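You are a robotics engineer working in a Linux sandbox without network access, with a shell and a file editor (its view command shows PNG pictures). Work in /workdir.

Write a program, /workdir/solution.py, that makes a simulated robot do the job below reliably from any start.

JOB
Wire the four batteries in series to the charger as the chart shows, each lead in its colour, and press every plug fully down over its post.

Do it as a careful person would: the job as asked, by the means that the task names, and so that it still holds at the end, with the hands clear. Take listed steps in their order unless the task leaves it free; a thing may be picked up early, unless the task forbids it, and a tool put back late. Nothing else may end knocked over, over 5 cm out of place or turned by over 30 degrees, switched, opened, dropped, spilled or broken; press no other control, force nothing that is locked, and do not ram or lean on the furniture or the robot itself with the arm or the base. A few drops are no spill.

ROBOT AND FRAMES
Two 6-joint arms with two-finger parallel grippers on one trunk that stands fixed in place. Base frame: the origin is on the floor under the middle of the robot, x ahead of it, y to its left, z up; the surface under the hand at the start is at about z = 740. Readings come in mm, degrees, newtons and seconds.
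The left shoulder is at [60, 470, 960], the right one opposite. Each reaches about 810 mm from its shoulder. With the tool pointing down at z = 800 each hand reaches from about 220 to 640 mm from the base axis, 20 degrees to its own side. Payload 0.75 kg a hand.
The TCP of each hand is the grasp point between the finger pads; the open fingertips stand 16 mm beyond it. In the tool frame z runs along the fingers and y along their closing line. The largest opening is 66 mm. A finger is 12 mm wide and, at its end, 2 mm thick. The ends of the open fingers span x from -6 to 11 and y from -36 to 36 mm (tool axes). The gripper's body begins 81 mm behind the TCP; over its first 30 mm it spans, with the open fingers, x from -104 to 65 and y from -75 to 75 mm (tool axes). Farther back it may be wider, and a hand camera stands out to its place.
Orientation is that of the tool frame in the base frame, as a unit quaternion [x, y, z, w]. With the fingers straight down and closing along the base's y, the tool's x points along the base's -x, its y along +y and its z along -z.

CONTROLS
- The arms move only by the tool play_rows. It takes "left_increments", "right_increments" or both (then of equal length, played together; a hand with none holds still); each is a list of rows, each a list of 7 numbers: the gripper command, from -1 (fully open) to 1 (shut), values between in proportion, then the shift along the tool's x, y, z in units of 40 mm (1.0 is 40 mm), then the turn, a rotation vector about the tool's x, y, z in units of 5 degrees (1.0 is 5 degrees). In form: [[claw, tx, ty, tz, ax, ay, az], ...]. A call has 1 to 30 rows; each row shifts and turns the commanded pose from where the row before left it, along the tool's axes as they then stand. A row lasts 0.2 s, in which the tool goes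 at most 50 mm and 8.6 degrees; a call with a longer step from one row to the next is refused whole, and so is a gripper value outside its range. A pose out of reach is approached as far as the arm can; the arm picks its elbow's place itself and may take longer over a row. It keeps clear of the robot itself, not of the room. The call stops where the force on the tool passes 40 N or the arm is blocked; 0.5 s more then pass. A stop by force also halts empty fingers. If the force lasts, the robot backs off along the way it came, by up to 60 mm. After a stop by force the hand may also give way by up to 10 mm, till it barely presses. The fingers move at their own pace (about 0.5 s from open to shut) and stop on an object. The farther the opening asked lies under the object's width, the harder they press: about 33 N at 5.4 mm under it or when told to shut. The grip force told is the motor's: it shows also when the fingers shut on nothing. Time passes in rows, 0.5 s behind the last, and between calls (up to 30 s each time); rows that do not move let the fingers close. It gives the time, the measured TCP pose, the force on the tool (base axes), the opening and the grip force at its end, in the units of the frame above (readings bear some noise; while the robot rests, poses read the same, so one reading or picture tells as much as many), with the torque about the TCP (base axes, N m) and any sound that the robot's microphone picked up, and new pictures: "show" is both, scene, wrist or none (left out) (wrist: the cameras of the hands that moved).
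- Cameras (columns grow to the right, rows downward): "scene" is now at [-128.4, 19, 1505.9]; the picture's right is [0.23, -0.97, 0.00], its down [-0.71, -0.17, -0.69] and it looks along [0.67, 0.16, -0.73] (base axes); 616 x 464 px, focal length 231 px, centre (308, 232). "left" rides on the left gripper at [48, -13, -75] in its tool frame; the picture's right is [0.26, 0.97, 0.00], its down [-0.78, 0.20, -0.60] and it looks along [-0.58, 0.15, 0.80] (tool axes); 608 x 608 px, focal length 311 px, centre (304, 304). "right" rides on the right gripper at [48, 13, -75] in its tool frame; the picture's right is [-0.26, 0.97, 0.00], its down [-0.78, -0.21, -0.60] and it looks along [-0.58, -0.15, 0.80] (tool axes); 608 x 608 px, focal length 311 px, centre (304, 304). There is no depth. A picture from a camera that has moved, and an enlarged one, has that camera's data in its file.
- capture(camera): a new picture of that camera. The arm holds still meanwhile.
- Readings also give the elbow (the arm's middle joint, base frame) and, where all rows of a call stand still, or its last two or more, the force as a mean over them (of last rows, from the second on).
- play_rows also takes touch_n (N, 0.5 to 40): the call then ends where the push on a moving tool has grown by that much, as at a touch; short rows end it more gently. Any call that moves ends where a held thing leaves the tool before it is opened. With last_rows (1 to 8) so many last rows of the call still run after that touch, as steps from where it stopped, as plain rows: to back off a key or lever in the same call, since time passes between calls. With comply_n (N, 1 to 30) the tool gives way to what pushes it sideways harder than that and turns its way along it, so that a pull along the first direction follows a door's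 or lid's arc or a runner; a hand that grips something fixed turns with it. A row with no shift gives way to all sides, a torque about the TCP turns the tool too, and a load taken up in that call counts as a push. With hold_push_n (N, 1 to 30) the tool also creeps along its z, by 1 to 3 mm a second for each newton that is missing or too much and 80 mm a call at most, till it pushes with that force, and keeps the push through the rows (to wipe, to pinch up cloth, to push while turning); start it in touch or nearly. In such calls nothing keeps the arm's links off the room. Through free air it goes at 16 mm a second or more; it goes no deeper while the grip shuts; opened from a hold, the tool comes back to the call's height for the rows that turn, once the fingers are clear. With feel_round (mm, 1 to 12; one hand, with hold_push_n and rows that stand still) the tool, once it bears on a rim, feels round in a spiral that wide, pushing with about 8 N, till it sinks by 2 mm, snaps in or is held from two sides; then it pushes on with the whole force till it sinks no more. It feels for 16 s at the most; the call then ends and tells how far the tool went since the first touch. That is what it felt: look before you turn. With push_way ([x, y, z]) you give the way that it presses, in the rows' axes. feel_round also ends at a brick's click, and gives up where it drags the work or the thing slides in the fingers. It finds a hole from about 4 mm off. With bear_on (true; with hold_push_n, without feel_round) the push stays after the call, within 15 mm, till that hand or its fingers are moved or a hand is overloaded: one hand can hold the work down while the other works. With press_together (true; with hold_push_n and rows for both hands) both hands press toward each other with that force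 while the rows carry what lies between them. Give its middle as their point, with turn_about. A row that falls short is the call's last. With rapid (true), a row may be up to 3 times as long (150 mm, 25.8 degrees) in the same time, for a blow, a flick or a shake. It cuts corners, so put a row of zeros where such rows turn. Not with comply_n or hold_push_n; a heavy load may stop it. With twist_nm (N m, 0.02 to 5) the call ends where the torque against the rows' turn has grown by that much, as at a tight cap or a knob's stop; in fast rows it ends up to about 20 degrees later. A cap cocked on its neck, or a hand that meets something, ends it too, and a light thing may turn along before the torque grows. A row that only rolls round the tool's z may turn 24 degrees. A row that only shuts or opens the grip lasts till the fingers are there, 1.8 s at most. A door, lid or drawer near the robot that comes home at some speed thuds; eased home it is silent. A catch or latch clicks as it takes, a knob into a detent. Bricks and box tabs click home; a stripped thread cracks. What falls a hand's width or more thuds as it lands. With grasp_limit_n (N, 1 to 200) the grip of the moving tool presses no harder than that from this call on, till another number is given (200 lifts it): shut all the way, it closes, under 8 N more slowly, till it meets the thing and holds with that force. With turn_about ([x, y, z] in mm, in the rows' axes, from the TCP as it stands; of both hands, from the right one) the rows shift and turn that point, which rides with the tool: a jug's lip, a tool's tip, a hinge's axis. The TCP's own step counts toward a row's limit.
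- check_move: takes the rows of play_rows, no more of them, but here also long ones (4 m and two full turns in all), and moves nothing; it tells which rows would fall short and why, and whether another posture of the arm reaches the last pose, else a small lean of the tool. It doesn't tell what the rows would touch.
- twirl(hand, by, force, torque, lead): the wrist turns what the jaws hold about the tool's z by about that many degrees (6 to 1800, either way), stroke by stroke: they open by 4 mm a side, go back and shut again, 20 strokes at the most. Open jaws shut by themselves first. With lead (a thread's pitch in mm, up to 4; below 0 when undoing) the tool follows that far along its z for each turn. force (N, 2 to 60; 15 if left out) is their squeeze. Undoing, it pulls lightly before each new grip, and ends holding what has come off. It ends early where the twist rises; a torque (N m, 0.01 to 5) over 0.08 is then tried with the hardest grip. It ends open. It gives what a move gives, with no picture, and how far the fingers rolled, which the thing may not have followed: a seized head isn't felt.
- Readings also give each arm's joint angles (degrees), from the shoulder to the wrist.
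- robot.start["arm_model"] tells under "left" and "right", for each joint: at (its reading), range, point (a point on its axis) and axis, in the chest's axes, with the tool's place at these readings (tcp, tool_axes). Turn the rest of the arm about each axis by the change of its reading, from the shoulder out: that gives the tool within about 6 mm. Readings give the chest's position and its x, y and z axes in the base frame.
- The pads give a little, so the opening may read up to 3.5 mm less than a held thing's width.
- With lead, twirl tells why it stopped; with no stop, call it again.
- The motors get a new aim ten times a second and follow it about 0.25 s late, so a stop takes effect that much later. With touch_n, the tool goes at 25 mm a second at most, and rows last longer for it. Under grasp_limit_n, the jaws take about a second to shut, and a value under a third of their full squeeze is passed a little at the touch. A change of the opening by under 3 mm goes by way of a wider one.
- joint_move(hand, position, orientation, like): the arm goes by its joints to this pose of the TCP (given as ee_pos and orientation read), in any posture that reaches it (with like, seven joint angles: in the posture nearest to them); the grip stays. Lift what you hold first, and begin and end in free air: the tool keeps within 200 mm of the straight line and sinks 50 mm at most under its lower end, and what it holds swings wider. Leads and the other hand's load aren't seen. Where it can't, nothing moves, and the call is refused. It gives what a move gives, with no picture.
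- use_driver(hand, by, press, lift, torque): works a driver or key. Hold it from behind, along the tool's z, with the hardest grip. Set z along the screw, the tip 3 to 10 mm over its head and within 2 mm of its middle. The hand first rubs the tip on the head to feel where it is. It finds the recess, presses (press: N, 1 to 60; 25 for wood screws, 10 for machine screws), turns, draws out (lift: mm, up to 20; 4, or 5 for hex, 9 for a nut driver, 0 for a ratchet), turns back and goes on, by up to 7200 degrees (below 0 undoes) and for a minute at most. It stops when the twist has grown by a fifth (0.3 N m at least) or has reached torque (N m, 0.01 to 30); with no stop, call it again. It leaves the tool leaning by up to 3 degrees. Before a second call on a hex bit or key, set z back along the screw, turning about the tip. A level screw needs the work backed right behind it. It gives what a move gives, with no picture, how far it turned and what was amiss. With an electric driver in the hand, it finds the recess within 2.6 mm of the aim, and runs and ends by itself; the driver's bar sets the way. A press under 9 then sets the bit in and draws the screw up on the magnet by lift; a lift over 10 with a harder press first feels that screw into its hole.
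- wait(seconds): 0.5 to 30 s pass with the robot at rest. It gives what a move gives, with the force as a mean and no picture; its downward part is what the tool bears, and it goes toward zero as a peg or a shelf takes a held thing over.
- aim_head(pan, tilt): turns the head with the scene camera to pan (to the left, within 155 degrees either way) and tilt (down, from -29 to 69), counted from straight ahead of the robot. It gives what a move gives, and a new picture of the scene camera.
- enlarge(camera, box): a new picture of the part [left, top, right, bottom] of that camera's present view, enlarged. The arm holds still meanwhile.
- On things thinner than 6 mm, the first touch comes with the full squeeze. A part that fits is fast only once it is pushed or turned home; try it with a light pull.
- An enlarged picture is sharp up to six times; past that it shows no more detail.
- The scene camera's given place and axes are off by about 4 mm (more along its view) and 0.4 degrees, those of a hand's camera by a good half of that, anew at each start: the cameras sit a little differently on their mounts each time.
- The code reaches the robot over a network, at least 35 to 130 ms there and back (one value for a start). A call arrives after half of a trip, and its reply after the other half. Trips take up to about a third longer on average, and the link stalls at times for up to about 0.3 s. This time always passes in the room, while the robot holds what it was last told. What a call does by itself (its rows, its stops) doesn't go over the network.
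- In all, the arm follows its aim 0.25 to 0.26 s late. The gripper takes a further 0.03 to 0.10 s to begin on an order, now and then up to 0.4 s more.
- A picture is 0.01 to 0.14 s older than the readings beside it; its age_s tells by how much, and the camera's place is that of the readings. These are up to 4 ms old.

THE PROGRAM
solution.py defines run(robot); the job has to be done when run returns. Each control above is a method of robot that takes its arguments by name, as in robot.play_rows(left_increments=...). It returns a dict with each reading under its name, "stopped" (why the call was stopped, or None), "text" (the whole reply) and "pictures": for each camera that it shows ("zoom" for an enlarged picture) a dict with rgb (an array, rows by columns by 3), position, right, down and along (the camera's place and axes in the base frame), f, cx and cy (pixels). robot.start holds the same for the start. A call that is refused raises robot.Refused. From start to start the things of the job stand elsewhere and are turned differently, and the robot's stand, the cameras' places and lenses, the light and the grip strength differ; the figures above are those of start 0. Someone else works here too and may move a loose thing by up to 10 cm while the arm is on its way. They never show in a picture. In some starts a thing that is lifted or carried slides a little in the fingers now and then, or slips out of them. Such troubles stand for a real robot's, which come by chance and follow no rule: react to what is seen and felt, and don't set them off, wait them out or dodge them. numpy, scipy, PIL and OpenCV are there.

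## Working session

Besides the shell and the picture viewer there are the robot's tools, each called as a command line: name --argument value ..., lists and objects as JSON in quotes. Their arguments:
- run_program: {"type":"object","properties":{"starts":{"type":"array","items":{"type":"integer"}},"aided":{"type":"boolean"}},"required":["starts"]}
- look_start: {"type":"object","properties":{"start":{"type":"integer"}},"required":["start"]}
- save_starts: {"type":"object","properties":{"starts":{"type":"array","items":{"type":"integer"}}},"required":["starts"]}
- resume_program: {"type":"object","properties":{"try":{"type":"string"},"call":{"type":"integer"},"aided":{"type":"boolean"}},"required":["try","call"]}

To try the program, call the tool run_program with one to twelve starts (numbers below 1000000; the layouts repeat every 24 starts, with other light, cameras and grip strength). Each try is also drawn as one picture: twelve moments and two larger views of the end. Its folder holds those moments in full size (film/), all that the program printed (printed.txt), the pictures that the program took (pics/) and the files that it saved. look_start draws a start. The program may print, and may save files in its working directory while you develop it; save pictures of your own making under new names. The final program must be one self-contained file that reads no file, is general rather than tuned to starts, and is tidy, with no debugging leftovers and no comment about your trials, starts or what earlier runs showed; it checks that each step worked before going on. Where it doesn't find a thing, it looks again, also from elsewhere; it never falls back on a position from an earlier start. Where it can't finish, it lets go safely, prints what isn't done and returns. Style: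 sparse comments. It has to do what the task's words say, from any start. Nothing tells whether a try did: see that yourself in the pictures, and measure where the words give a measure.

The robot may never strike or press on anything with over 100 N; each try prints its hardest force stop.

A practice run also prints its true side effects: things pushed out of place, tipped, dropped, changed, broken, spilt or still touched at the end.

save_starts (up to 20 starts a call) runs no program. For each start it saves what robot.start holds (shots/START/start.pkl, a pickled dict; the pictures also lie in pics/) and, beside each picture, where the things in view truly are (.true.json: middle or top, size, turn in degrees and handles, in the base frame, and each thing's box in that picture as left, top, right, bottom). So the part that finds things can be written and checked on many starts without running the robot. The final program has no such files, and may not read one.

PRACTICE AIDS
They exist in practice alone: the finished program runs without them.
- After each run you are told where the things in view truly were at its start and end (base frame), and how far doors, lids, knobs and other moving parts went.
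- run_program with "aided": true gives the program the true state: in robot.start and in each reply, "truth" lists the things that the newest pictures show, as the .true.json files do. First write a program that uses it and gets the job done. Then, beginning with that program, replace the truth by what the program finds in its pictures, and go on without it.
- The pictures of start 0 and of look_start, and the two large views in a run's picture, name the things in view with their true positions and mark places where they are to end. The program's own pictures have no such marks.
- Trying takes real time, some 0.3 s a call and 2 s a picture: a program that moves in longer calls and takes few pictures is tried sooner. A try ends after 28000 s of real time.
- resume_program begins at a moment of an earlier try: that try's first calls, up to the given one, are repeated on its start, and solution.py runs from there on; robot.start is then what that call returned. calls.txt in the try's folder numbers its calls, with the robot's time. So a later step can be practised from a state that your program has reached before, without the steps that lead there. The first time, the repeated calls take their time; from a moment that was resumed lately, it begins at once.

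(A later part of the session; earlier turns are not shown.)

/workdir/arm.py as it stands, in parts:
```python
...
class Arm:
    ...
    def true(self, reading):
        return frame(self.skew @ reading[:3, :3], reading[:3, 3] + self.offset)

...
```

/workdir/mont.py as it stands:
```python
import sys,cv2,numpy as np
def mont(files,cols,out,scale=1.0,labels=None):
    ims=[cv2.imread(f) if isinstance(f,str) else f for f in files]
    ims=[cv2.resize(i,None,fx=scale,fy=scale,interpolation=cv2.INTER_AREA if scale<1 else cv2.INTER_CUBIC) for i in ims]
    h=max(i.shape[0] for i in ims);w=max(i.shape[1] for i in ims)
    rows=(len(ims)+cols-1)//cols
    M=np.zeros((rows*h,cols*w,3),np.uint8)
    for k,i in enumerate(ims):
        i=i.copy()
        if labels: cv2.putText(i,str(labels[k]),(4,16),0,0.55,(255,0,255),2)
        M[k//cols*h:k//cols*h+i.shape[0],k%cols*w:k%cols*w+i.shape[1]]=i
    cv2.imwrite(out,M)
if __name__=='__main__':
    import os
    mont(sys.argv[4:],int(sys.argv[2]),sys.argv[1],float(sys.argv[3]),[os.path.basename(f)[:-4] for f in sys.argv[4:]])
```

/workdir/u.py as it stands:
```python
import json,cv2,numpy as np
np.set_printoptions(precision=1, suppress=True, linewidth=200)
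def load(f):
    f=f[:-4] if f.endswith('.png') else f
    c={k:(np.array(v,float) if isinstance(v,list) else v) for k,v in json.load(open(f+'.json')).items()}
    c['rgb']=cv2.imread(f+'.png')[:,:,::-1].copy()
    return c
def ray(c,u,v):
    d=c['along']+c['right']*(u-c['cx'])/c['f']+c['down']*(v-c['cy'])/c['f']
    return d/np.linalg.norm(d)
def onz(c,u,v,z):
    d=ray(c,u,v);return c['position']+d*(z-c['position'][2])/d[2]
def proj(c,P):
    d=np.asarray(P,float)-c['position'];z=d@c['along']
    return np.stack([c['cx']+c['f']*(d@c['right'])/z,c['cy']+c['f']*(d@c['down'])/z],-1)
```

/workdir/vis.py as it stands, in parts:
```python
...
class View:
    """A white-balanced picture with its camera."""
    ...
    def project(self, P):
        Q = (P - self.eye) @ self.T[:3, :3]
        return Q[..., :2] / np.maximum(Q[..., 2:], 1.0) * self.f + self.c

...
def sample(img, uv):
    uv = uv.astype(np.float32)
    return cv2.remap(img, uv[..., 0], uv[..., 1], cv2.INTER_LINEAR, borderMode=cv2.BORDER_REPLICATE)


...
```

```bash
cd /workdir && cat job.py exp.py lg.sh last.py
```

```text
# ---------------------------------------------------------------- the job

class Job:
    def __init__(self, robot):
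        self.robot = robot
        self.arms = [Arm(robot, 'left'), Arm(robot, 'right')]
        self.home = {}  # post -> the plug that was seen fully down on it
        self.plugs = []
        self.rack = self.bench = self.planner = None

    # ------------------------------------------------------------ looking

    def overview(self):
        """The bench from the head, joined from three enlarged pictures."""
        head = self.head
        far, near = head.project(np.array([[660, 0, TABLE + 140], [250, 0, TABLE]]))
        top, bottom = int(far[1]), int(near[1])
        width = min(int(np.ceil((bottom - top) * head.w / head.h)), head.w // 3)
        lefts = (head.w - 3 * width) // 2 + width * np.arange(3)
        tiles = [self.robot.enlarge(camera='scene', box=[int(x), top, int(x + width), bottom])['pictures']['zoom']
                 for x in lefts]
        return View({**tiles[0], 'rgb': np.hstack([tile['rgb'] for tile in tiles])})

    def prepare(self):
        """Find the rack, and learn where the fingers and the hands truly are."""
        self.head = View(self.robot.aim_head(pan=0, tilt=50)['pictures']['scene'])
        for arm in self.arms:
            arm.find_fingers(self.robot.start['pictures'][arm.side])
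        firsts = [arm.view(self.robot.start['pictures'][arm.side]) for arm in self.arms]
        for arm in self.arms:
            arm.park()
        view = self.overview()
        seen = find_rack(view)
        self.rack = turned(heading(seen[:3, 0]), view.on_plane(view.project(seen[:3, 3]), TABLE))
        self.levelled = self.rack @ inv(seen) @ view.T
        for arm, first in zip(self.arms, firsts):
            arm.find_rack(first, self.rack, 45)
        self.planner = Planner(self.arms, self.rack)
        return view

    def survey(self, view=None):
        for arm in self.arms:
            arm.park()
        view = self.bench = view or self.overview()
        view.T = self.levelled
        self.plugs = list(self.home.values())
        for plug in self.plugs:
            plug.mate = None
        open_ends = [self.home[a] if a in self.home else self.home[b] for _, a, b in CHART
                     if (a in self.home) != (b in self.home)]
        loose = []
        for colour in ('red', 'yellow', 'black'):
            missing = sum(post not in self.home for c, *posts in CHART if c == colour for post in posts)
            if missing:
                loose += loose_plugs(view, self.rack, colour, missing)
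        pair_up(view, loose + open_ends)
        self.plugs += loose
        self.planner.update(self.plugs)
        for p in loose: log('   ', p.colour, '%.2f' % p.share, desc(p.pose), p.mate and (p.mate.post or p.mate.at))

    def inspect(self, arm, plug):
        """Look at a plug from above it, and settle which way it lies."""
        view = arm.look()
        scale = view.scale(plug.at)
        expected = view.project(plug.at)
        allowed = cv2.circle(np.zeros_like(view.hidden), tuple(map(int, expected)), int(45 * scale), 1, -1)
        spots = blobs(view, plug.colour, 11 * scale, allowed)
        if not spots:
            raise Retry(f'the {plug.colour} plug is no longer where it was')
        spot = min(spots, key=lambda uv: norm(uv - expected))
        centre = view.eye + view.ray(spot) * norm(plug.at - view.eye)
        plug.sights = plug.sights[:1] + plug.sights[1:][-1:] + [(view, centre)]
        poses, share = fit_plug(*zip(*plug.sights), plug.colour)
        log('  inspect %.2f' % share, desc(poses[-1]), 'off', poses[-1][:3, 3] - plug.at)
        if share < 0.35 or norm(poses[-1][:3, 3] - plug.at) > 28:
            raise Retry(f'the {plug.colour} plug is no longer where it was')
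        plug.pose[:3, :3] = poses[-1][:3, :3]
        if not plug.post:
            plug.pose[2, 3] = resting_height(plug.pose)
        arm.correct(frame(p=plug.at - poses[-1][:3, 3]))

    def see_held(self, arm, view, colour, slack=(2, 5)):
        (seen,), score = fit([view], plug_parts(colour), [arm.hand @ arm.held], slack, (12, 8, 5, 3, 2, 2), joined=True)
        arm.held = inv(arm.hand) @ seen
        log('  held', arm.held[:3, 3], arm.held[:3, 2] * 57.3, score[0])
        view.hidden |= view.mask(apply(seen, PLUG), apply(seen, BOOT), grow=2)

    def sight(self, arm, plug, post, span=0):
        """The held plug in the frame of its seat on a post, as the hand's camera sees the two."""
        view = arm.look()
        self.see_held(arm, view, plug.colour)
        view.hidden |= view.mask(*(apply(p.pose, PLUG) for p in self.home.values()), grow=2)
        if not arm.find_rack(view, self.rack, span, (*POSTS[post], TOP)):
            raise Retry('the rack is not in sight')
        D = inv(self.rack @ seat(post)) @ arm.hand @ arm.held
        log('  foot', apply(D, (0, 0, -15)) + [0, 0, 15], 'lean', D[:2, 2] * 57.3, 'F', arm.reply[arm.side + '_ft_force'])
        return D

    # ------------------------------------------------------------ choosing

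    def above(self, plug):
        """The loose leads that lie on this plug's lead."""
        return [p for p in self.plugs if p.mate and not p.post and not p.mate.post and p not in (plug, plug.mate)
                and lies_under(self.bench, plug, p)]

    def choose(self):
        planner = self.planner
        colour, *posts = next(link for link in CHART if not all(post in self.home for post in link[1:]))
        for post, other in (posts, posts[::-1]):
            if post in self.home:
                mate = self.home[post].mate
                plan = mate and planner.second(mate, other)
                if plan and plan.cost < 15:
                    return plan
                return planner.first(self.home[post], post, other)
        ends = [p for p in self.plugs if p.colour == colour and not p.post]
        free = [p for p in ends if not (p.mate and self.above(p))]
        orders = [(a, b) for a, b in (posts, posts[::-1]) if POSTS[a][0] <= 0]
        plans = [planner.first(p, *order) for p in free for order in orders]
        for plan in plans:
            # Leads are used up from the right, as the posts are.
            plan.cost += (plan.plug.at[1] + (plan.plug.mate or plan.plug).at[1]) / 300 if colour == 'yellow' else 0
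        plan = min(plans, key=lambda plan: plan.cost, default=None)
        if plan and plan.cost < 20:
            return plan
        if free:
            plans = [planner.aside(p, planner.post(posts[0]) * [0.72, 0.7, 1]) for p in free]
        else:
            plans = [planner.aside(p, (p.at + p.mate.at) / 2) for end in ends for p in self.above(end)]
        plan = min(plans, key=lambda plan: plan.cost, default=None)
        if not plan or plan.cost == np.inf:
            raise Retry(f'no way to take a {colour} lead')
        return plan

    # ------------------------------------------------------------ handling

    def approach(self):
        """Go above the next plug and look, till the look bears the plan out."""
        plan = self.choose()
        for _ in range(5):
            arm, plug = plan.arm, plan.plug
            log('plan', arm.side, plug.colour, desc(plug.pose), '->', plan.post or plan.goal[:3, 3], 'boot %.0f' % yaw(plan.goal), 'cost %.1f' % plan.cost, 'grip az %.0f tilt %.0f' % (heading(-plan.grip[:3, 0]), angle(-plan.grip[:3, 2], UP)), arm.joints(plug.pose @ plan.grip))
            for other in self.arms:
                if other is not arm:
                    other.park()
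            arm.claw = OPEN_CLAW
            arm.travel(hovering(plug.pose @ plan.grip, 70))
            self.inspect(arm, plug)
            plan = self.choose()
            if plan.arm is arm and plan.plug is plug and gap(arm.hand, plug.pose @ plan.grip)[1] < 22:
                return plan
        raise Retry(f'no good view of the {plug.colour} plug')

    def pick(self, plan):
        arm, plug = plan.arm, plan.plug
        for height in (28, 0, 0, 0, 0):
            arm.move(hovering(plug.pose @ plan.grip, height), step=10)
            view = arm.look()
            (seen,), score = fit([view], plug_parts(plug.colour), [plug.pose], (6, 3), (14, 10, 8, 5, 3, 2, 2),
                                 starts=[align(view, plug_parts(plug.colour), plug.pose, 25)], joined=True)
            arm.correct(frame(p=plug.at - seen[:3, 3]))
            plug.pose[:3, :3] = seen[:3, :3]
            miss = (inv(plug.pose @ plan.grip) @ arm.hand)[:3, 3]
            log('  near', height, score[0], desc(seen), 'miss', miss)
            if score[0, 0] < 0.35 * score[0, 1]:
                raise Retry(f'lost sight of the {plug.colour} plug')
            if not height and norm(miss) < 2.2:
                break
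        arm.grip(1)
        log('  width', arm.width)
        if not 17 < arm.width < 25:
            raise Retry(f'the fingers missed the {plug.colour} plug')
        arm.held = inv(arm.hand) @ plug.pose
        arm.held[:3, :3] = swing(arm.held[:3, 2], arm.held[:3, 2] * [1, 0, 1]) @ arm.held[:3, :3]
        arm.held[1, 3] = 0
        self.home.pop(plug.post, None)
        arm.move(shifted(arm.hand, UP * 35), step=8)
        self.see_held(arm, arm.look(), plug.colour)

    def lay(self, plan, end):
        """Lift the lead till its free plug hangs, then draw it out so that the held one comes to end."""
        arm, plug = plan.arm, plan.plug
        start, way = arm.hand, plan.goal[:3, 0]
        tail = plug.mate.at if plug.mate else plug.at + plug.pose[:3, 0] * 180
        back = unit((plug.at - tail) * [1, 1, 0])
        radius = min(norm(plug.at - tail), 205)
        rise = [tail + radius * (back * np.cos(a) + UP * np.sin(a)) for a in np.radians((25, 42, 60, 77))]
        rise = [p for p in rise if p[2] > start[2, 3]] + [np.append((tail + 45 * back)[:2], TABLE + HANG)]
        lift = [arm.within_reach(frame(start[:3, :3], p)) for p in rise]
        height = end[2] - TABLE - 15
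        landing = np.append((end + way * (np.sqrt(205 ** 2 - height ** 2) + 15))[:2], TABLE + 15)
        fall = [landing + 200 * (UP * np.sin(a) - way * np.cos(a)) for a in np.radians((77, 60, 42, 25))]
        fall = [np.append(fall[0][:2], TABLE + HANG)] + [p for p in fall if p[2] > end[2] + 10]
        top = arm.within_reach(frame(plan.goal[:3, :3], fall[0]) @ inv(arm.held))
        arm.move(*lift, *arm.sweep(lift[-1], top), step=25)
        if plan.post:
            self.sight(arm, plug, plan.post, 45)
        poses = [arm.within_reach(frame(plan.goal[:3, :3], p) @ inv(arm.held)) for p in fall[1:] + [end]]
        arm.move(*poses, step=14)

    def carry(self, plan):
        """Take a lead's second plug up and round the first, to above its post."""
        arm, anchor = plan.arm, plan.plug.mate.at
        start, end = arm.hand, shifted(plan.goal, UP * 70) @ inv(arm.held)
        out, to = start[:3, 3] - anchor, end[:3, 3] - anchor
        way = unit(out * [1, 1, 0])
        lift = [frame(start[:3, :3], anchor + way * min(s, out @ way) + UP * h) for s, h in ((160, -10), (125, 80))]
        lift = [arm.within_reach(T) for T in lift if T[2, 3] > start[2, 3]] or [start]
        out = lift[-1][:3, 3] - anchor

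        def track(t):
            flat = toward(heading(out) + t * wrap(heading(to) - heading(out)))
            return anchor + flat * ((1 - t) * norm(out[:2]) + t * norm(to[:2])) + UP * ((1 - t) * out[2] + t * to[2])

        arm.move(*lift, *arm.sweep(lift[-1], end, track), step=18)
        self.sight(arm, plan.plug, plan.post, 45)

    def over(self, plan, height, aim=(0, 0)):
        return shifted(plan.goal, (*aim, height)) @ inv(plan.arm.held)

    def press(self, plan):
        """Set the held plug on its post and push it home."""
        arm, plug, post = plan.arm, plan.plug, plan.post
        for aim in ((0, 0), (0, 0), (2, 0), (-2, 0), (0, 2), (0, -2)):
            for height in (21, 18, 17, 17, 17):
                arm.move(self.over(plan, height, aim), step=8)
                D = self.sight(arm, plug, post)
                foot = apply(D, (0, 0, -15))
                if height < 20 and norm(foot[:2] - aim) < 1.0 and angle(D[:3, 2], UP) < 3:
                    break
            idle = arm.push
            arm.move(self.over(plan, 6, aim), step=4)
            D = self.sight(arm, plug, post)
            if D[2, 3] < 10.5:
                break
        else:
            raise Retry(f'the {plug.colour} plug does not go onto {post}')
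        level = arm.reading[2, 3] - D[2, 3]
        for _ in range(12):
            arm.nudge(UP * -2.5)
            log('    press %.1f %.1f' % (arm.reading[2, 3] - level, arm.push - idle))
            if arm.push - idle > 22:
                break
        D = self.sight(arm, plug, post)
        self.let_go(arm)
        plug.pose, plug.post = turned(yaw(self.rack @ seat(post) @ D), self.planner.post(post)), post
        arm.move(hovering(arm.hand, 25), step=10)
        view = arm.look()
        (seen,), score = fit([view], plug_parts(plug.colour), [plug.pose], (3, 3), (10, 8, 5, 3, 2, 2), joined=True)
        view.hidden |= view.mask(apply(seen, PLUG), grow=2)
        seen = inv(view.T) @ seen
        arm.find_rack(view, self.rack, 0, (*POSTS[post], TOP))
        log('  check', (view.T @ seen)[:3, 3] - plug.at, desc(view.T @ seen), score[0])
        self.home[post] = plug

    def let_go(self, arm):
        if arm.command[2, 3] < arm.reading[2, 3] - 4:
            arm.nudge(UP * (arm.reading[2, 3] - arm.command[2, 3] - 3))
        arm.held = None
        arm.grip(OPEN_CLAW)

    def step(self):
        plan = self.approach()
        arm = plan.arm
        closing = plan.post and plan.plug.mate and plan.plug.mate.post
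        self.pick(plan)
        if closing:
            self.carry(plan)
        elif plan.post:
            self.lay(plan, plan.goal[:3, 3] + plan.goal[:3, 0] * 20 + UP * 26)
        else:
            self.lay(plan, plan.goal[:3, 3] + UP * 12)
            arm.move(shifted(plan.goal, UP * 1) @ inv(arm.held), step=5)
            self.let_go(arm)
            arm.move(hovering(arm.hand, 40), step=10)
        if plan.post:
            self.press(plan)


def hovering(hand, height):
    return shifted(hand, height * unit(UP - hand[:3, 2]))


def run(robot):
    job = Job(robot)
    job.survey(job.prepare())
    for _ in range(STEPS):
        if len(job.home) == len(POSTS):
            break
        job.step()
        job.survey()

def tellB(job, tag, colour='red'):
    r = job.robot.enlarge(camera='scene', box=[150, 190, 330, 325])
    ts = r['truth']['things'] if isinstance(r['truth'], dict) else r['truth']
    ts = sorted([t for t in ts if t['name'] == colour + ' plug'], key=lambda t: -t['centre'][2])
    if len(ts) == 2:
        a, b = (np.array(t['centre']) for t in ts)
        log('  B', tag, 'D %.0f h %.0f az %.0f' % (norm((a - b)[:2]), a[2] - 755, heading(b - a)), b, 'yaw %.0f' % wrap(ts[1]['yaw'] - heading(a - b)), 'tilt', ts[1]['tilt'])

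def run(robot):
    job = Job(robot)
    job.survey(job.prepare())
    job.choose = lambda: min((job.planner.first(p, 'charger +', '1 +') for p in job.plugs if p.colour == 'red'), key=lambda p: p.cost)
    job.planner.outlook = lambda *a: np.where(AROUND == 100, 0, 99.)
    plan = job.approach(); job.pick(plan); arm = plan.arm
    post = np.array([470., 250, 850])
    for az, extra, R, step in ((120, 15, 200, 14), (120, 45, 210, 14), (120, 45, 210, 30), (100, 15, 200, 14), (100, 45, 210, 14), (100, 80, 215, 14)):
        way = toward(az); goal = turned(az, post); H = lambda p: arm.within_reach(frame(goal[:3, :3], p) @ inv(arm.held))
        end = post + way * 20 + UP * 24
        landing = np.append((end + way * (167 + extra))[:2], 755)
        fall = [landing + R * (UP * np.sin(a) - way * np.cos(a)) for a in np.radians((77, 60, 45))]
        if extra > 15: fall = [fall[0] + (end - fall[0]) * t for t in (0, .33, .66)]
        top = H(np.append(fall[0][:2], TABLE + HANG))
        mid = arm.within_reach(shifted(arm.hand, UP * (top[2, 3] - arm.hand[2, 3])))
        arm.move(mid, *arm.sweep(mid, top), step=25)
        log('cycle', az, extra, R, step); robot.wait(seconds=1); tellB(job, 'hang')
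        if step < 20:
            for p in fall:
                arm.move(H(p), step=step); tellB(job, 'fall')
            arm.move(H(end), step=step)
        else:
            arm.move(*[H(p) for p in fall + [end]], step=step)
        tellB(job, 'end ')
        arm.move(H(post + UP * 18), step=8); tellB(job, 'over')
        arm.move(H(post), step=4); robot.wait(seconds=2); tellB(job, 'seat')
# lg.sh [run glob] : compact log of the last (or given) run
d=$(ls -d runs/${1:-*} | tail -1); grep -v 'CAL\|   rack' $d/log.txt | sed 's/  */ /g;s/\[ /[/g;s/ \]/]/g'
import sys,glob,os
from mont import *
def lastdir(): return sorted(glob.glob('runs/*/'))[-1]
if __name__=='__main__':
    d=lastdir();cols=int(sys.argv[1]);sc=float(sys.argv[2]);pat=sys.argv[3:]
    fs=[]
    for p in pat:
        n,_,sl=p.partition('@');l=[f for f in sorted(glob.glob(d+'pics/*'+n+'.png')) if '/000_' not in f]
        fs+=eval('l[%s]'%(sl or ':'))
    mont([cv2.rotate(cv2.imread(f),cv2.ROTATE_180)[144:] if cv2.imread(f).shape[0]==608 else cv2.imread(f) for f in fs],cols,'viz/a.png',sc,[os.path.basename(f)[:-4] for f in fs])
```

View /workdir/start0/pics/000_scene.png

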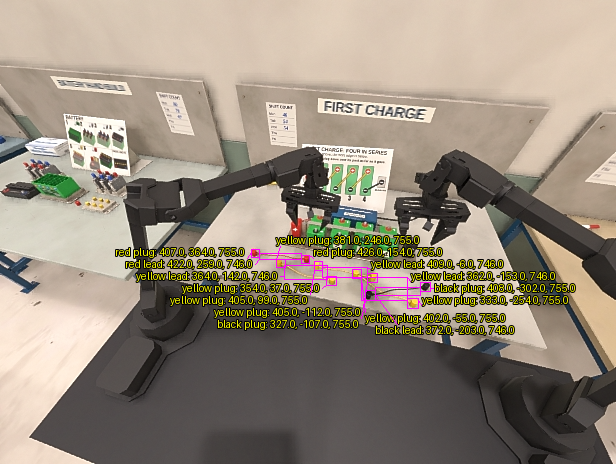

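```bash
cd /workdir && ls runs && sh lg.sh '015*' | tail -50 && cat lib.py t6.py mont.py && ls runs/014*/ runs/014*/film && cat runs/014*/printed.txt | head
```

```text
002_start1
004_start0
005_start0
006_start1
007_start0
008_start0
009_start0
010_start0
011_start0
012_start10
012_start19
012_start20
012_start23
012_start3
013_start26
013_start29
013_start31
013_start38
013_start43
013_start47
014_start26
015_start26
 10 near 0 [79.5 104.] p[442.4 375.8 756.7] tilt 3 boot -94/1 miss [3.7 0.4 -0.4]
 10 near 0 [82.8 107.] p[443.5 375.6 755.2] tilt 3 boot -95/1 miss [-1.2 -1.1 -1.7]
 10 near 0 [80.9 105.] p[443. 375.6 755.5] tilt 3 boot -94/1 miss [1.2 0.4 0.8]
 10 width 20.8
 10 held [1. -0.1 7.9] [-24.8 -0.1 -51.6] [52.9 66.]
 10 cycle 120 15 200 14
 10 B hang D 48 h 243 az 119 [359. 430. 816.] yaw -177 tilt 98
 10 B fall D 43 h 182 az 132 [354. 417. 756.] yaw 110 tilt 92
 10 B fall D 99 h 162 az 126 [352. 415. 756.] yaw -85 tilt 90
 10 B fall D 141 h 131 az 127 [348. 412. 755.] yaw -86 tilt 90
 10 B end D 174 h 109 az 125 [353. 406. 760.] yaw -32 tilt 66
 10 B over D 169 h 102 az 122 [372. 389. 756.] yaw -0 tilt 3
 10 B seat D 166 h 83 az 122 [373. 387. 755.] yaw 1 tilt 0
 11 cycle 120 45 210 14
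 11 B hang D 26 h 244 az 126 [355. 432. 817.] yaw 174 tilt 107
 11 B fall D 30 h 191 az 131 [348. 434. 763.] yaw 164 tilt 105
 11 B fall D 93 h 165 az 125 [343. 438. 756.] yaw -87 tilt 90
 11 B fall D 147 h 137 az 123 [343. 436. 757.] yaw -54 tilt 85
 11 B end D 177 h 109 az 121 [360. 413. 760.] yaw 1 tilt 23
 11 B over D 182 h 103 az 122 [367. 401. 759.] yaw 1 tilt 20
 11 B seat D 173 h 86 az 121 [373. 393. 755.] yaw 3 tilt 0
 11 cycle 120 45 210 30
 11 B hang D 23 h 244 az 131 [353. 428. 817.] yaw 167 tilt 108
 11 B end D 177 h 109 az 118 [368. 421. 760.] yaw -1 tilt 24
 11 B over D 181 h 102 az 119 [375. 405. 759.] yaw -1 tilt 20
 11 B seat D 176 h 86 az 118 [380. 400. 755.] yaw 1 tilt 0
 11 cycle 100 15 200 14
 11 B hang D 32 h 242 az 114 [423. 433. 814.] yaw 161 tilt 104
 11 B fall D 58 h 182 az 116 [410. 455. 756.] yaw 86 tilt 90
 11 B fall D 112 h 159 az 108 [408. 454. 756.] yaw -87 tilt 90
 11 B fall D 152 h 130 az 106 [408. 454. 756.] yaw -70 tilt 90
 11 B end D 172 h 108 az 105 [416. 430. 759.] yaw -1 tilt 17
 11 B over D 182 h 101 az 105 [418. 424. 759.] yaw 1 tilt 18
 11 B seat D 174 h 84 az 104 [420. 417. 755.] yaw 3 tilt 0
 11 cycle 100 45 210 14
 11 B hang D 22 h 240 az 106 [427. 451. 812.] yaw 175 tilt 108
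 11 B fall D 26 h 192 az 108 [423. 454. 764.] yaw 170 tilt 106
 11 B fall D 83 h 164 az 107 [418. 457. 755.] yaw -87 tilt 90
 11 B fall D 138 h 138 az 104 [416. 457. 755.] yaw -85 tilt 90
 11 B end D 167 h 108 az 101 [427. 433. 758.] yaw -3 tilt 15
 11 B over D 182 h 102 az 102 [429. 426. 759.] yaw 0 tilt 19
 11 B seat D 175 h 85 az 101 [431. 419. 755.] yaw 2 tilt 0
 11 cycle 100 80 215 14
 11 B hang D 74 h 242 az 114 [395. 531. 817.] yaw 62 tilt 89
 11 B fall D 69 h 197 az 110 [401. 528. 770.] yaw 110 tilt 90
 11 B fall D 85 h 171 az 111 [407. 479. 756.] yaw -86 tilt 90
 11 B fall D 148 h 139 az 106 [405. 476. 757.] yaw -57 tilt 83
 11 B end D 179 h 106 az 103 [418. 443. 759.] yaw -2 tilt 20
 11 B over D 179 h 101 az 103 [421. 422. 758.] yaw -2 tilt 15
 11 B seat D 174 h 83 az 103 [423. 417. 755.] yaw -1 tilt 0
import pickle,time,glob,json,os,sys
for _f in ('vis.py','model.py','see.py','kin.py','arm.py'): exec(compile(open(_f).read(),_f,'exec'))
from u import load
from mont import mont
np.set_printoptions(precision=1, suppress=True, linewidth=220)
def canvas(view,scale=1):
    return cv2.resize(np.clip(view.rgb[:,:,::-1]*170,0,255).astype(np.uint8),None,fx=scale,fy=scale,interpolation=cv2.INTER_CUBIC)
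def draw(view,parts,T,scale=1,img=None,col=(255,0,255)):
    if img is None: img=canvas(view,scale)
    for P,a,b in parts:
        pts,n=outline(view,apply(T,P))
        if not len(pts): continue
        uv=view.project(pts)
        e,w=find_edges(view,uv,n,a,b,2)
        for p,ee,ww in zip(uv,e,w):
            if abs(p).max()<3000: cv2.circle(img,tuple(np.round((p+.5)*scale-.5).astype(int)),1 if scale>1.5 else 0,(255,255,0) if ww>.5 and abs(ee)<1.5 else col,-1)
    return img
def desc(T): return 'p%s tilt %.0f boot %.0f/%.0f'%(T[:3,3],angle(T[:3,2],UP),heading(T[:3,0]),90-angle(T[:3,0],UP))
DEBUG=os.environ.get('D')
import sys,glob,pickle,os
from u import load
exec(compile(open('solution.py').read(),'solution.py','exec'))
def log(*a): print('%5.1f'%time.process_time(),*a)
class R:
    def __init__(s,d):
        s.start=pickle.load(open('shots/%d/start.pkl'%(int(d.split('start')[1])%24),'rb'));s.z=[load(f) for f in sorted(glob.glob(d+'/pics/*zoom.png'))]
        s.start['pictures']={k:load(d+'/pics/000_%s.png'%k) for k in ('left','right','scene')};s.d=d
    def aim_head(s,**k): return {'pictures':{'scene':load(s.d+'/pics/001_scene.png')}}
    def enlarge(s,**k): return {'pictures':{'zoom':s.z.pop(0)}}
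Arm.park=lambda s:None
for d in sorted(glob.glob(sys.argv[1])):
    j=Job(R(d));L=log;log=lambda *a:None;j.survey(j.prepare());log=L
    for a in j.arms: a.skew=np.eye(3);a.offset=np.zeros(3)
    plan=j.choose();plug=plan.plug;arm=plan.arm
    log(d,'plan', arm.side, plug.colour, desc(plug.pose), '->', plan.post or plan.goal[:3, 3], 'boot %.0f' % yaw(plan.goal), 'cost %.1f' % plan.cost, 'grip az %.0f tilt %.0f' % (heading(-plan.grip[:3, 0]), angle(-plan.grip[:3, 2], UP)), arm.joints(plug.pose @ plan.grip))
for c,a,b in CHART+[(0,'4 -','charger -')]:
    o=j.planner.outlook(a,b);log(a,b,{int(x):round(float(y),1) for x,y in zip(AROUND,o) if y<9})
import sys,cv2,numpy as np
def mont(files,cols,out,scale=1.0,labels=None):
    ims=[cv2.imread(f) if isinstance(f,str) else f for f in files]
    ims=[cv2.resize(i,None,fx=scale,fy=scale,interpolation=cv2.INTER_AREA if scale<1 else cv2.INTER_CUBIC) for i in ims]
    h=max(i.shape[0] for i in ims);w=max(i.shape[1] for i in ims)
    rows=(len(ims)+cols-1)//cols
    M=np.zeros((rows*h,cols*w,3),np.uint8)
    for k,i in enumerate(ims):
        i=i.copy()
        if labels: cv2.putText(i,str(labels[k]),(4,16),0,0.55,(255,0,255),2)
        M[k//cols*h:k//cols*h+i.shape[0],k%cols*w:k%cols*w+i.shape[1]]=i
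    cv2.imwrite(out,M)
if __name__=='__main__':
    import os
    mont(sys.argv[4:],int(sys.argv[2]),sys.argv[1],float(sys.argv[3]),[os.path.basename(f)[:-4] for f in sys.argv[4:]])
runs/014_start26/:
calls.txt
film
film.png
log.txt
pics
printed.txt
solution.py

runs/014_start26/film:
00_0s.png
01_1s.png
02_34s.png
03_39s.png
04_53s.png
05_59s.png
06_71s.png
07_77s.png
08_87s.png
09_96s.png
10_131s.png
11_136s.png
Traceback (most recent call last):
  File "solution.py", line 1250, in run
    job.step()
    ~~~~~~~~^^
  File "solution.py", line 1223, in step
    plan = self.approach()
```

View /workdir/runs/014_start26/film.png

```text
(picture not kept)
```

```bash
cd /workdir && sh lg.sh '014*' | head -70; ls runs/014*/pics | head -50; tail -5 runs/014*/calls.txt | cut -c1-300
```

```text
 1 tips left [1.7 -0.9 -0.] [[251.2 388.]]
 1 tips right [1.5 -0.9 -1.1] [[262.2 405.]]
 5 red 0.81 p[443.2 375.6 755.6] tilt 3 boot -89/-1 [431.6 156.7 755.5]
 5 red 0.78 p[431.6 156.7 755.5] tilt 3 boot 86/1 [443.2 375.6 755.6]
 5 yellow 0.81 p[370. -179.5 755.3] tilt 2 boot 87/0 [371.7 39.9 755.3]
 5 yellow 0.81 p[305.6 37.4 755.2] tilt 1 boot 81/0 [329.9 255.6 755.3]
 5 yellow 0.80 p[329.9 255.6 755.3] tilt 2 boot -95/-0 [305.6 37.4 755.2]
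 5 yellow 0.78 p[387. 158.1 755.3] tilt 2 boot -75/0 [434.9 -55.9 755.5]
 5 yellow 0.78 p[434.9 -55.9 755.5] tilt 3 boot 99/-1 [387. 158.1 755.3]
 5 yellow 0.77 p[371.7 39.9 755.3] tilt 2 boot -88/1 [370. -179.5 755.3]
 5 black 0.78 p[377.9 -244.7 755.5] tilt 3 boot -56/2 [504.5 -423. 755.9]
 5 black 0.77 p[504.5 -423. 755.9] tilt 5 boot 123/-5 [377.9 -244.7 755.5]
 19 plan right black p[377.9 -244.7 755.5] tilt 3 boot -56/2 -> charger - boot 140 cost 0.4 grip az -20 tilt 30 [48.7 51.2 87.6 -34.8 65.2 147.8]
 19 inspect 0.81 p[380.4 -235.8 759.1] tilt 1 boot -50/-1 off [2.5 8.9 3.7]
 20 near 28 [81.8 95.] p[377.2 -244.9 755.] tilt 2 boot -49/-2 miss [-5. -0.8 -27.7]
 21 near 0 [77.1 112.] p[377.4 -245. 755.7] tilt 3 boot -49/-2 miss [0.3 -0.6 -1.7]
 21 width 20.7
 21 held [1.9 -0.1 9.6] [-26. 0. -51.1] [58.7 70.]
 21 held [2.1 -0.1 9.5] [-25.2 0.3 -51.5] [57.8 70.]
 21 foot [-108.6 101.8 172.3] lean [-0.7 -1.5] F [-10.8, -6.0, -3.6]
 21 held [2.3 -0.1 9.2] [-24.8 0.9 -51.6] [41.1 70.]
 21 foot [2.8 0.5 18.5] lean [-0.7 -0.7] F [-14.3, -4.1, -0.6]
 21 held [2.5 -0.1 9.] [-22.8 1.2 -52.6] [32.6 70.]
 21 foot [0.9 -0.5 19.2] lean [0.9 -2.1] F [-14.6, -4.0, -0.8]
 22 held [2.7 0.1 8.7] [-22.7 0. -52.6] [26.8 71.]
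 22 foot [-1. 1.6 16.3] lean [1.2 0.5] F [-5.0, -1.6, -0.8]
 22 held [2.8 0. 8.7] [-21.9 1.9 -52.9] [24. 69.]
 22 foot [0.3 2. 11.1] lean [-0.6 -1.8] F [18.1, 6.5, -1.2]
 22 held [2.9 0.2 8.6] [-22.2 1.8 -52.8] [27.6 69.]
 22 foot [0.5 -2.3 18.4] lean [-0. 0.5] F [-12.1, -3.7, -0.8]
 22 held [3.2 0.2 8.3] [-22.3 0.7 -52.8] [33.7 70.]
 22 foot [-0. 0.7 8.7] lean [0.5 0.3] F [-1.1, -2.4, 7.8]
 22 press 6.2 12.4
 22 press 5.7 14.9
 22 press 5.5 16.3
 22 press 5.1 18.3
 22 press 4.6 19.8
 22 press 4.2 20.2
 22 press 3.1 22.4
 22 held [2.4 0.2 8.5] [-20.3 0.1 -53.6] [30. 69.]
 23 foot [-0.4 0.6 0.] lean [1.7 -2.] F [-2.9, -3.5, 16.2]
 23 check [-0.3 0.4 -0.4] p[552. -236.8 849.6] tilt 1 boot 138/1 [40.6 98.]
 25 red 0.81 p[443.2 375.6 755.6] tilt 3 boot -89/-1 [431.6 156.6 755.5]
 25 red 0.78 p[431.6 156.6 755.5] tilt 3 boot 87/1 [443.2 375.6 755.6]
 25 yellow 0.81 p[370. -179.5 755.3] tilt 1 boot 87/0 [371.7 39.9 755.3]
 25 yellow 0.81 p[305.6 37.4 755.2] tilt 1 boot 81/0 [329.9 255.6 755.3]
 25 yellow 0.80 p[329.9 255.6 755.3] tilt 1 boot -95/-0 [305.6 37.4 755.2]
 25 yellow 0.79 p[387. 158.1 755.3] tilt 2 boot -75/0 [434.9 -56. 755.5]
 25 yellow 0.78 p[434.9 -56. 755.5] tilt 2 boot 99/-1 [387. 158.1 755.3]
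 25 yellow 0.77 p[371.7 39.9 755.3] tilt 2 boot -88/0 [370. -179.5 755.3]
 25 black 0.71 p[392. -131.2 753.] tilt 82 boot -64/46 charger -
 28 plan right black p[392. -131.2 753.] tilt 82 boot -64/46 -> 4 - boot -160 cost 12.6 grip az -120 tilt 55 [59.2 49.3 91.9 -51.2 42.5 -106.6]
 29 inspect 0.69 p[399.8 -115.6 760.] tilt 92 boot -69/39 off [7.8 15.6 7.]
 37 plan right black p[552.2 -237.2 850.] tilt 0 boot 138/0 -> charger - boot -170 cost 0.3 grip az -170 tilt 30 [37. 51.8 61.7 -37.1 61.7 83.3]
000_left.json
000_left.png
000_right.json
000_right.png
000_scene.json
000_scene.png
001_scene.json
001_scene.png
005_zoom.json
005_zoom.png
006_zoom.json
006_zoom.png
007_zoom.json
007_zoom.png
011_right.json
011_right.png
014_right.json
014_right.png
016_right.json
016_right.png
020_right.json
020_right.png
024_right.json
024_right.png
029_right.json
029_right.png
031_right.json
031_right.png
033_right.json
033_right.png
036_right.json
036_right.png
038_right.json
038_right.png
040_right.json
040_right.png
050_right.json
050_right.png
055_right.json
055_right.png
059_zoom.json
059_zoom.png
060_zoom.json
060_zoom.png
061_zoom.json
061_zoom.png
065_right.json
065_right.png
069_right.json
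069_right.png
51 115.3 s play_rows
52 116.0 s play_rows
53 131.2 s play_rows
54 134.9 s play_rows
55 135.8 s play_rows
```

```bash
cd /workdir && cat > t7.py <<'E'
from lib import *
rows=[]
for s in range(24):
    st=pickle.load(open('shots/%d/start.pkl'%s,'rb'))
    v=View(st['pictures']['scene'])
    f=glob.glob('shots/%d/pics/*scene.true.json'%s) or glob.glob('shots/%d/*scene.true.json'%s)
    t=json.load(open(f[0]));t=t['things'] if isinstance(t,dict) else t
    pl=np.array([x['centre'] for x in t if 'plug' in x['name']])
    X=np.arange(200,340,2.);out=[]
    for y in (-200,0,200):
        uv=v.project(np.array([[[x,yy,740] for x in X] for yy in np.linspace(y-40,y+40,9)]))
        L=np.median(sample(v.rgb,uv).sum(-1),0);d=L[3:]-L[:-3]
        i=np.nonzero(d>0.5*d.max())[0];out.append(X[i[-1]])
    print(s,out,'plugs x',pl[:,0].min(),pl[:,0].max(),'y',pl[:,1].min(),pl[:,1].max(),[x['name'] for x in t if 'plug' not in x['name'] and 'lead' not in x['name']])
E
python3 t7.py
```

```text
0 [np.float64(266.0), np.float64(268.0), np.float64(268.0)] plugs x 327.0 426.0 y -302.0 364.0 []
1 [np.float64(296.0), np.float64(278.0), np.float64(278.0)] plugs x 320.0 486.0 y -393.0 348.0 []
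2 [np.float64(286.0), np.float64(286.0), np.float64(286.0)] plugs x 310.0 506.0 y -428.0 365.0 []
3 [np.float64(270.0), np.float64(266.0), np.float64(264.0)] plugs x 312.0 520.0 y -384.0 367.0 []
4 [np.float64(278.0), np.float64(276.0), np.float64(276.0)] plugs x 322.0 440.0 y -311.0 370.0 []
5 [np.float64(332.0), np.float64(280.0), np.float64(278.0)] plugs x 322.0 472.0 y -371.0 408.0 []
6 [np.float64(280.0), np.float64(278.0), np.float64(276.0)] plugs x 329.0 459.0 y -411.0 296.0 []
7 [np.float64(278.0), np.float64(278.0), np.float64(276.0)] plugs x 326.0 435.0 y -270.0 320.0 []
8 [np.float64(280.0), np.float64(274.0), np.float64(274.0)] plugs x 340.0 443.0 y -429.0 356.0 []
9 [np.float64(280.0), np.float64(280.0), np.float64(280.0)] plugs x 309.0 482.0 y -393.0 342.0 []
10 [np.float64(280.0), np.float64(280.0), np.float64(276.0)] plugs x 338.0 454.0 y -415.0 382.0 []
11 [np.float64(278.0), np.float64(276.0), np.float64(276.0)] plugs x 321.0 447.0 y -425.0 350.0 []
12 [np.float64(284.0), np.float64(280.0), np.float64(276.0)] plugs x 312.0 446.0 y -367.0 365.0 []
13 [np.float64(278.0), np.float64(280.0), np.float64(280.0)] plugs x 310.0 483.0 y -382.0 364.0 []
14 [np.float64(288.0), np.float64(284.0), np.float64(284.0)] plugs x 327.0 486.0 y -381.0 344.0 []
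15 [np.float64(278.0), np.float64(276.0), np.float64(276.0)] plugs x 317.0 453.0 y -412.0 374.0 []
16 [np.float64(282.0), np.float64(282.0), np.float64(282.0)] plugs x 335.0 455.0 y -406.0 380.0 []
17 [np.float64(310.0), np.float64(286.0), np.float64(284.0)] plugs x 326.0 453.0 y -449.0 305.0 []
18 [np.float64(272.0), np.float64(270.0), np.float64(272.0)] plugs x 350.0 513.0 y -417.0 390.0 []
19 [np.float64(284.0), np.float64(280.0), np.float64(280.0)] plugs x 317.0 492.0 y -441.0 301.0 []
20 [np.float64(294.0), np.float64(290.0), np.float64(286.0)] plugs x 309.0 540.0 y -444.0 389.0 []
21 [np.float64(280.0), np.float64(322.0), np.float64(276.0)] plugs x 316.0 451.0 y -334.0 353.0 []
22 [np.float64(318.0), np.float64(282.0), np.float64(280.0)] plugs x 311.0 516.0 y -372.0 399.0 []
23 [np.float64(288.0), np.float64(284.0), np.float64(286.0)] plugs x 352.0 487.0 y -345.0 397.0 []
```

```bash
cd /workdir && python3 mont.py viz/a.png 3 0.8 runs/014*/pics/059_zoom.png runs/014*/pics/060_zoom.png runs/014*/pics/061_zoom.png
```

```text
(no output)
```

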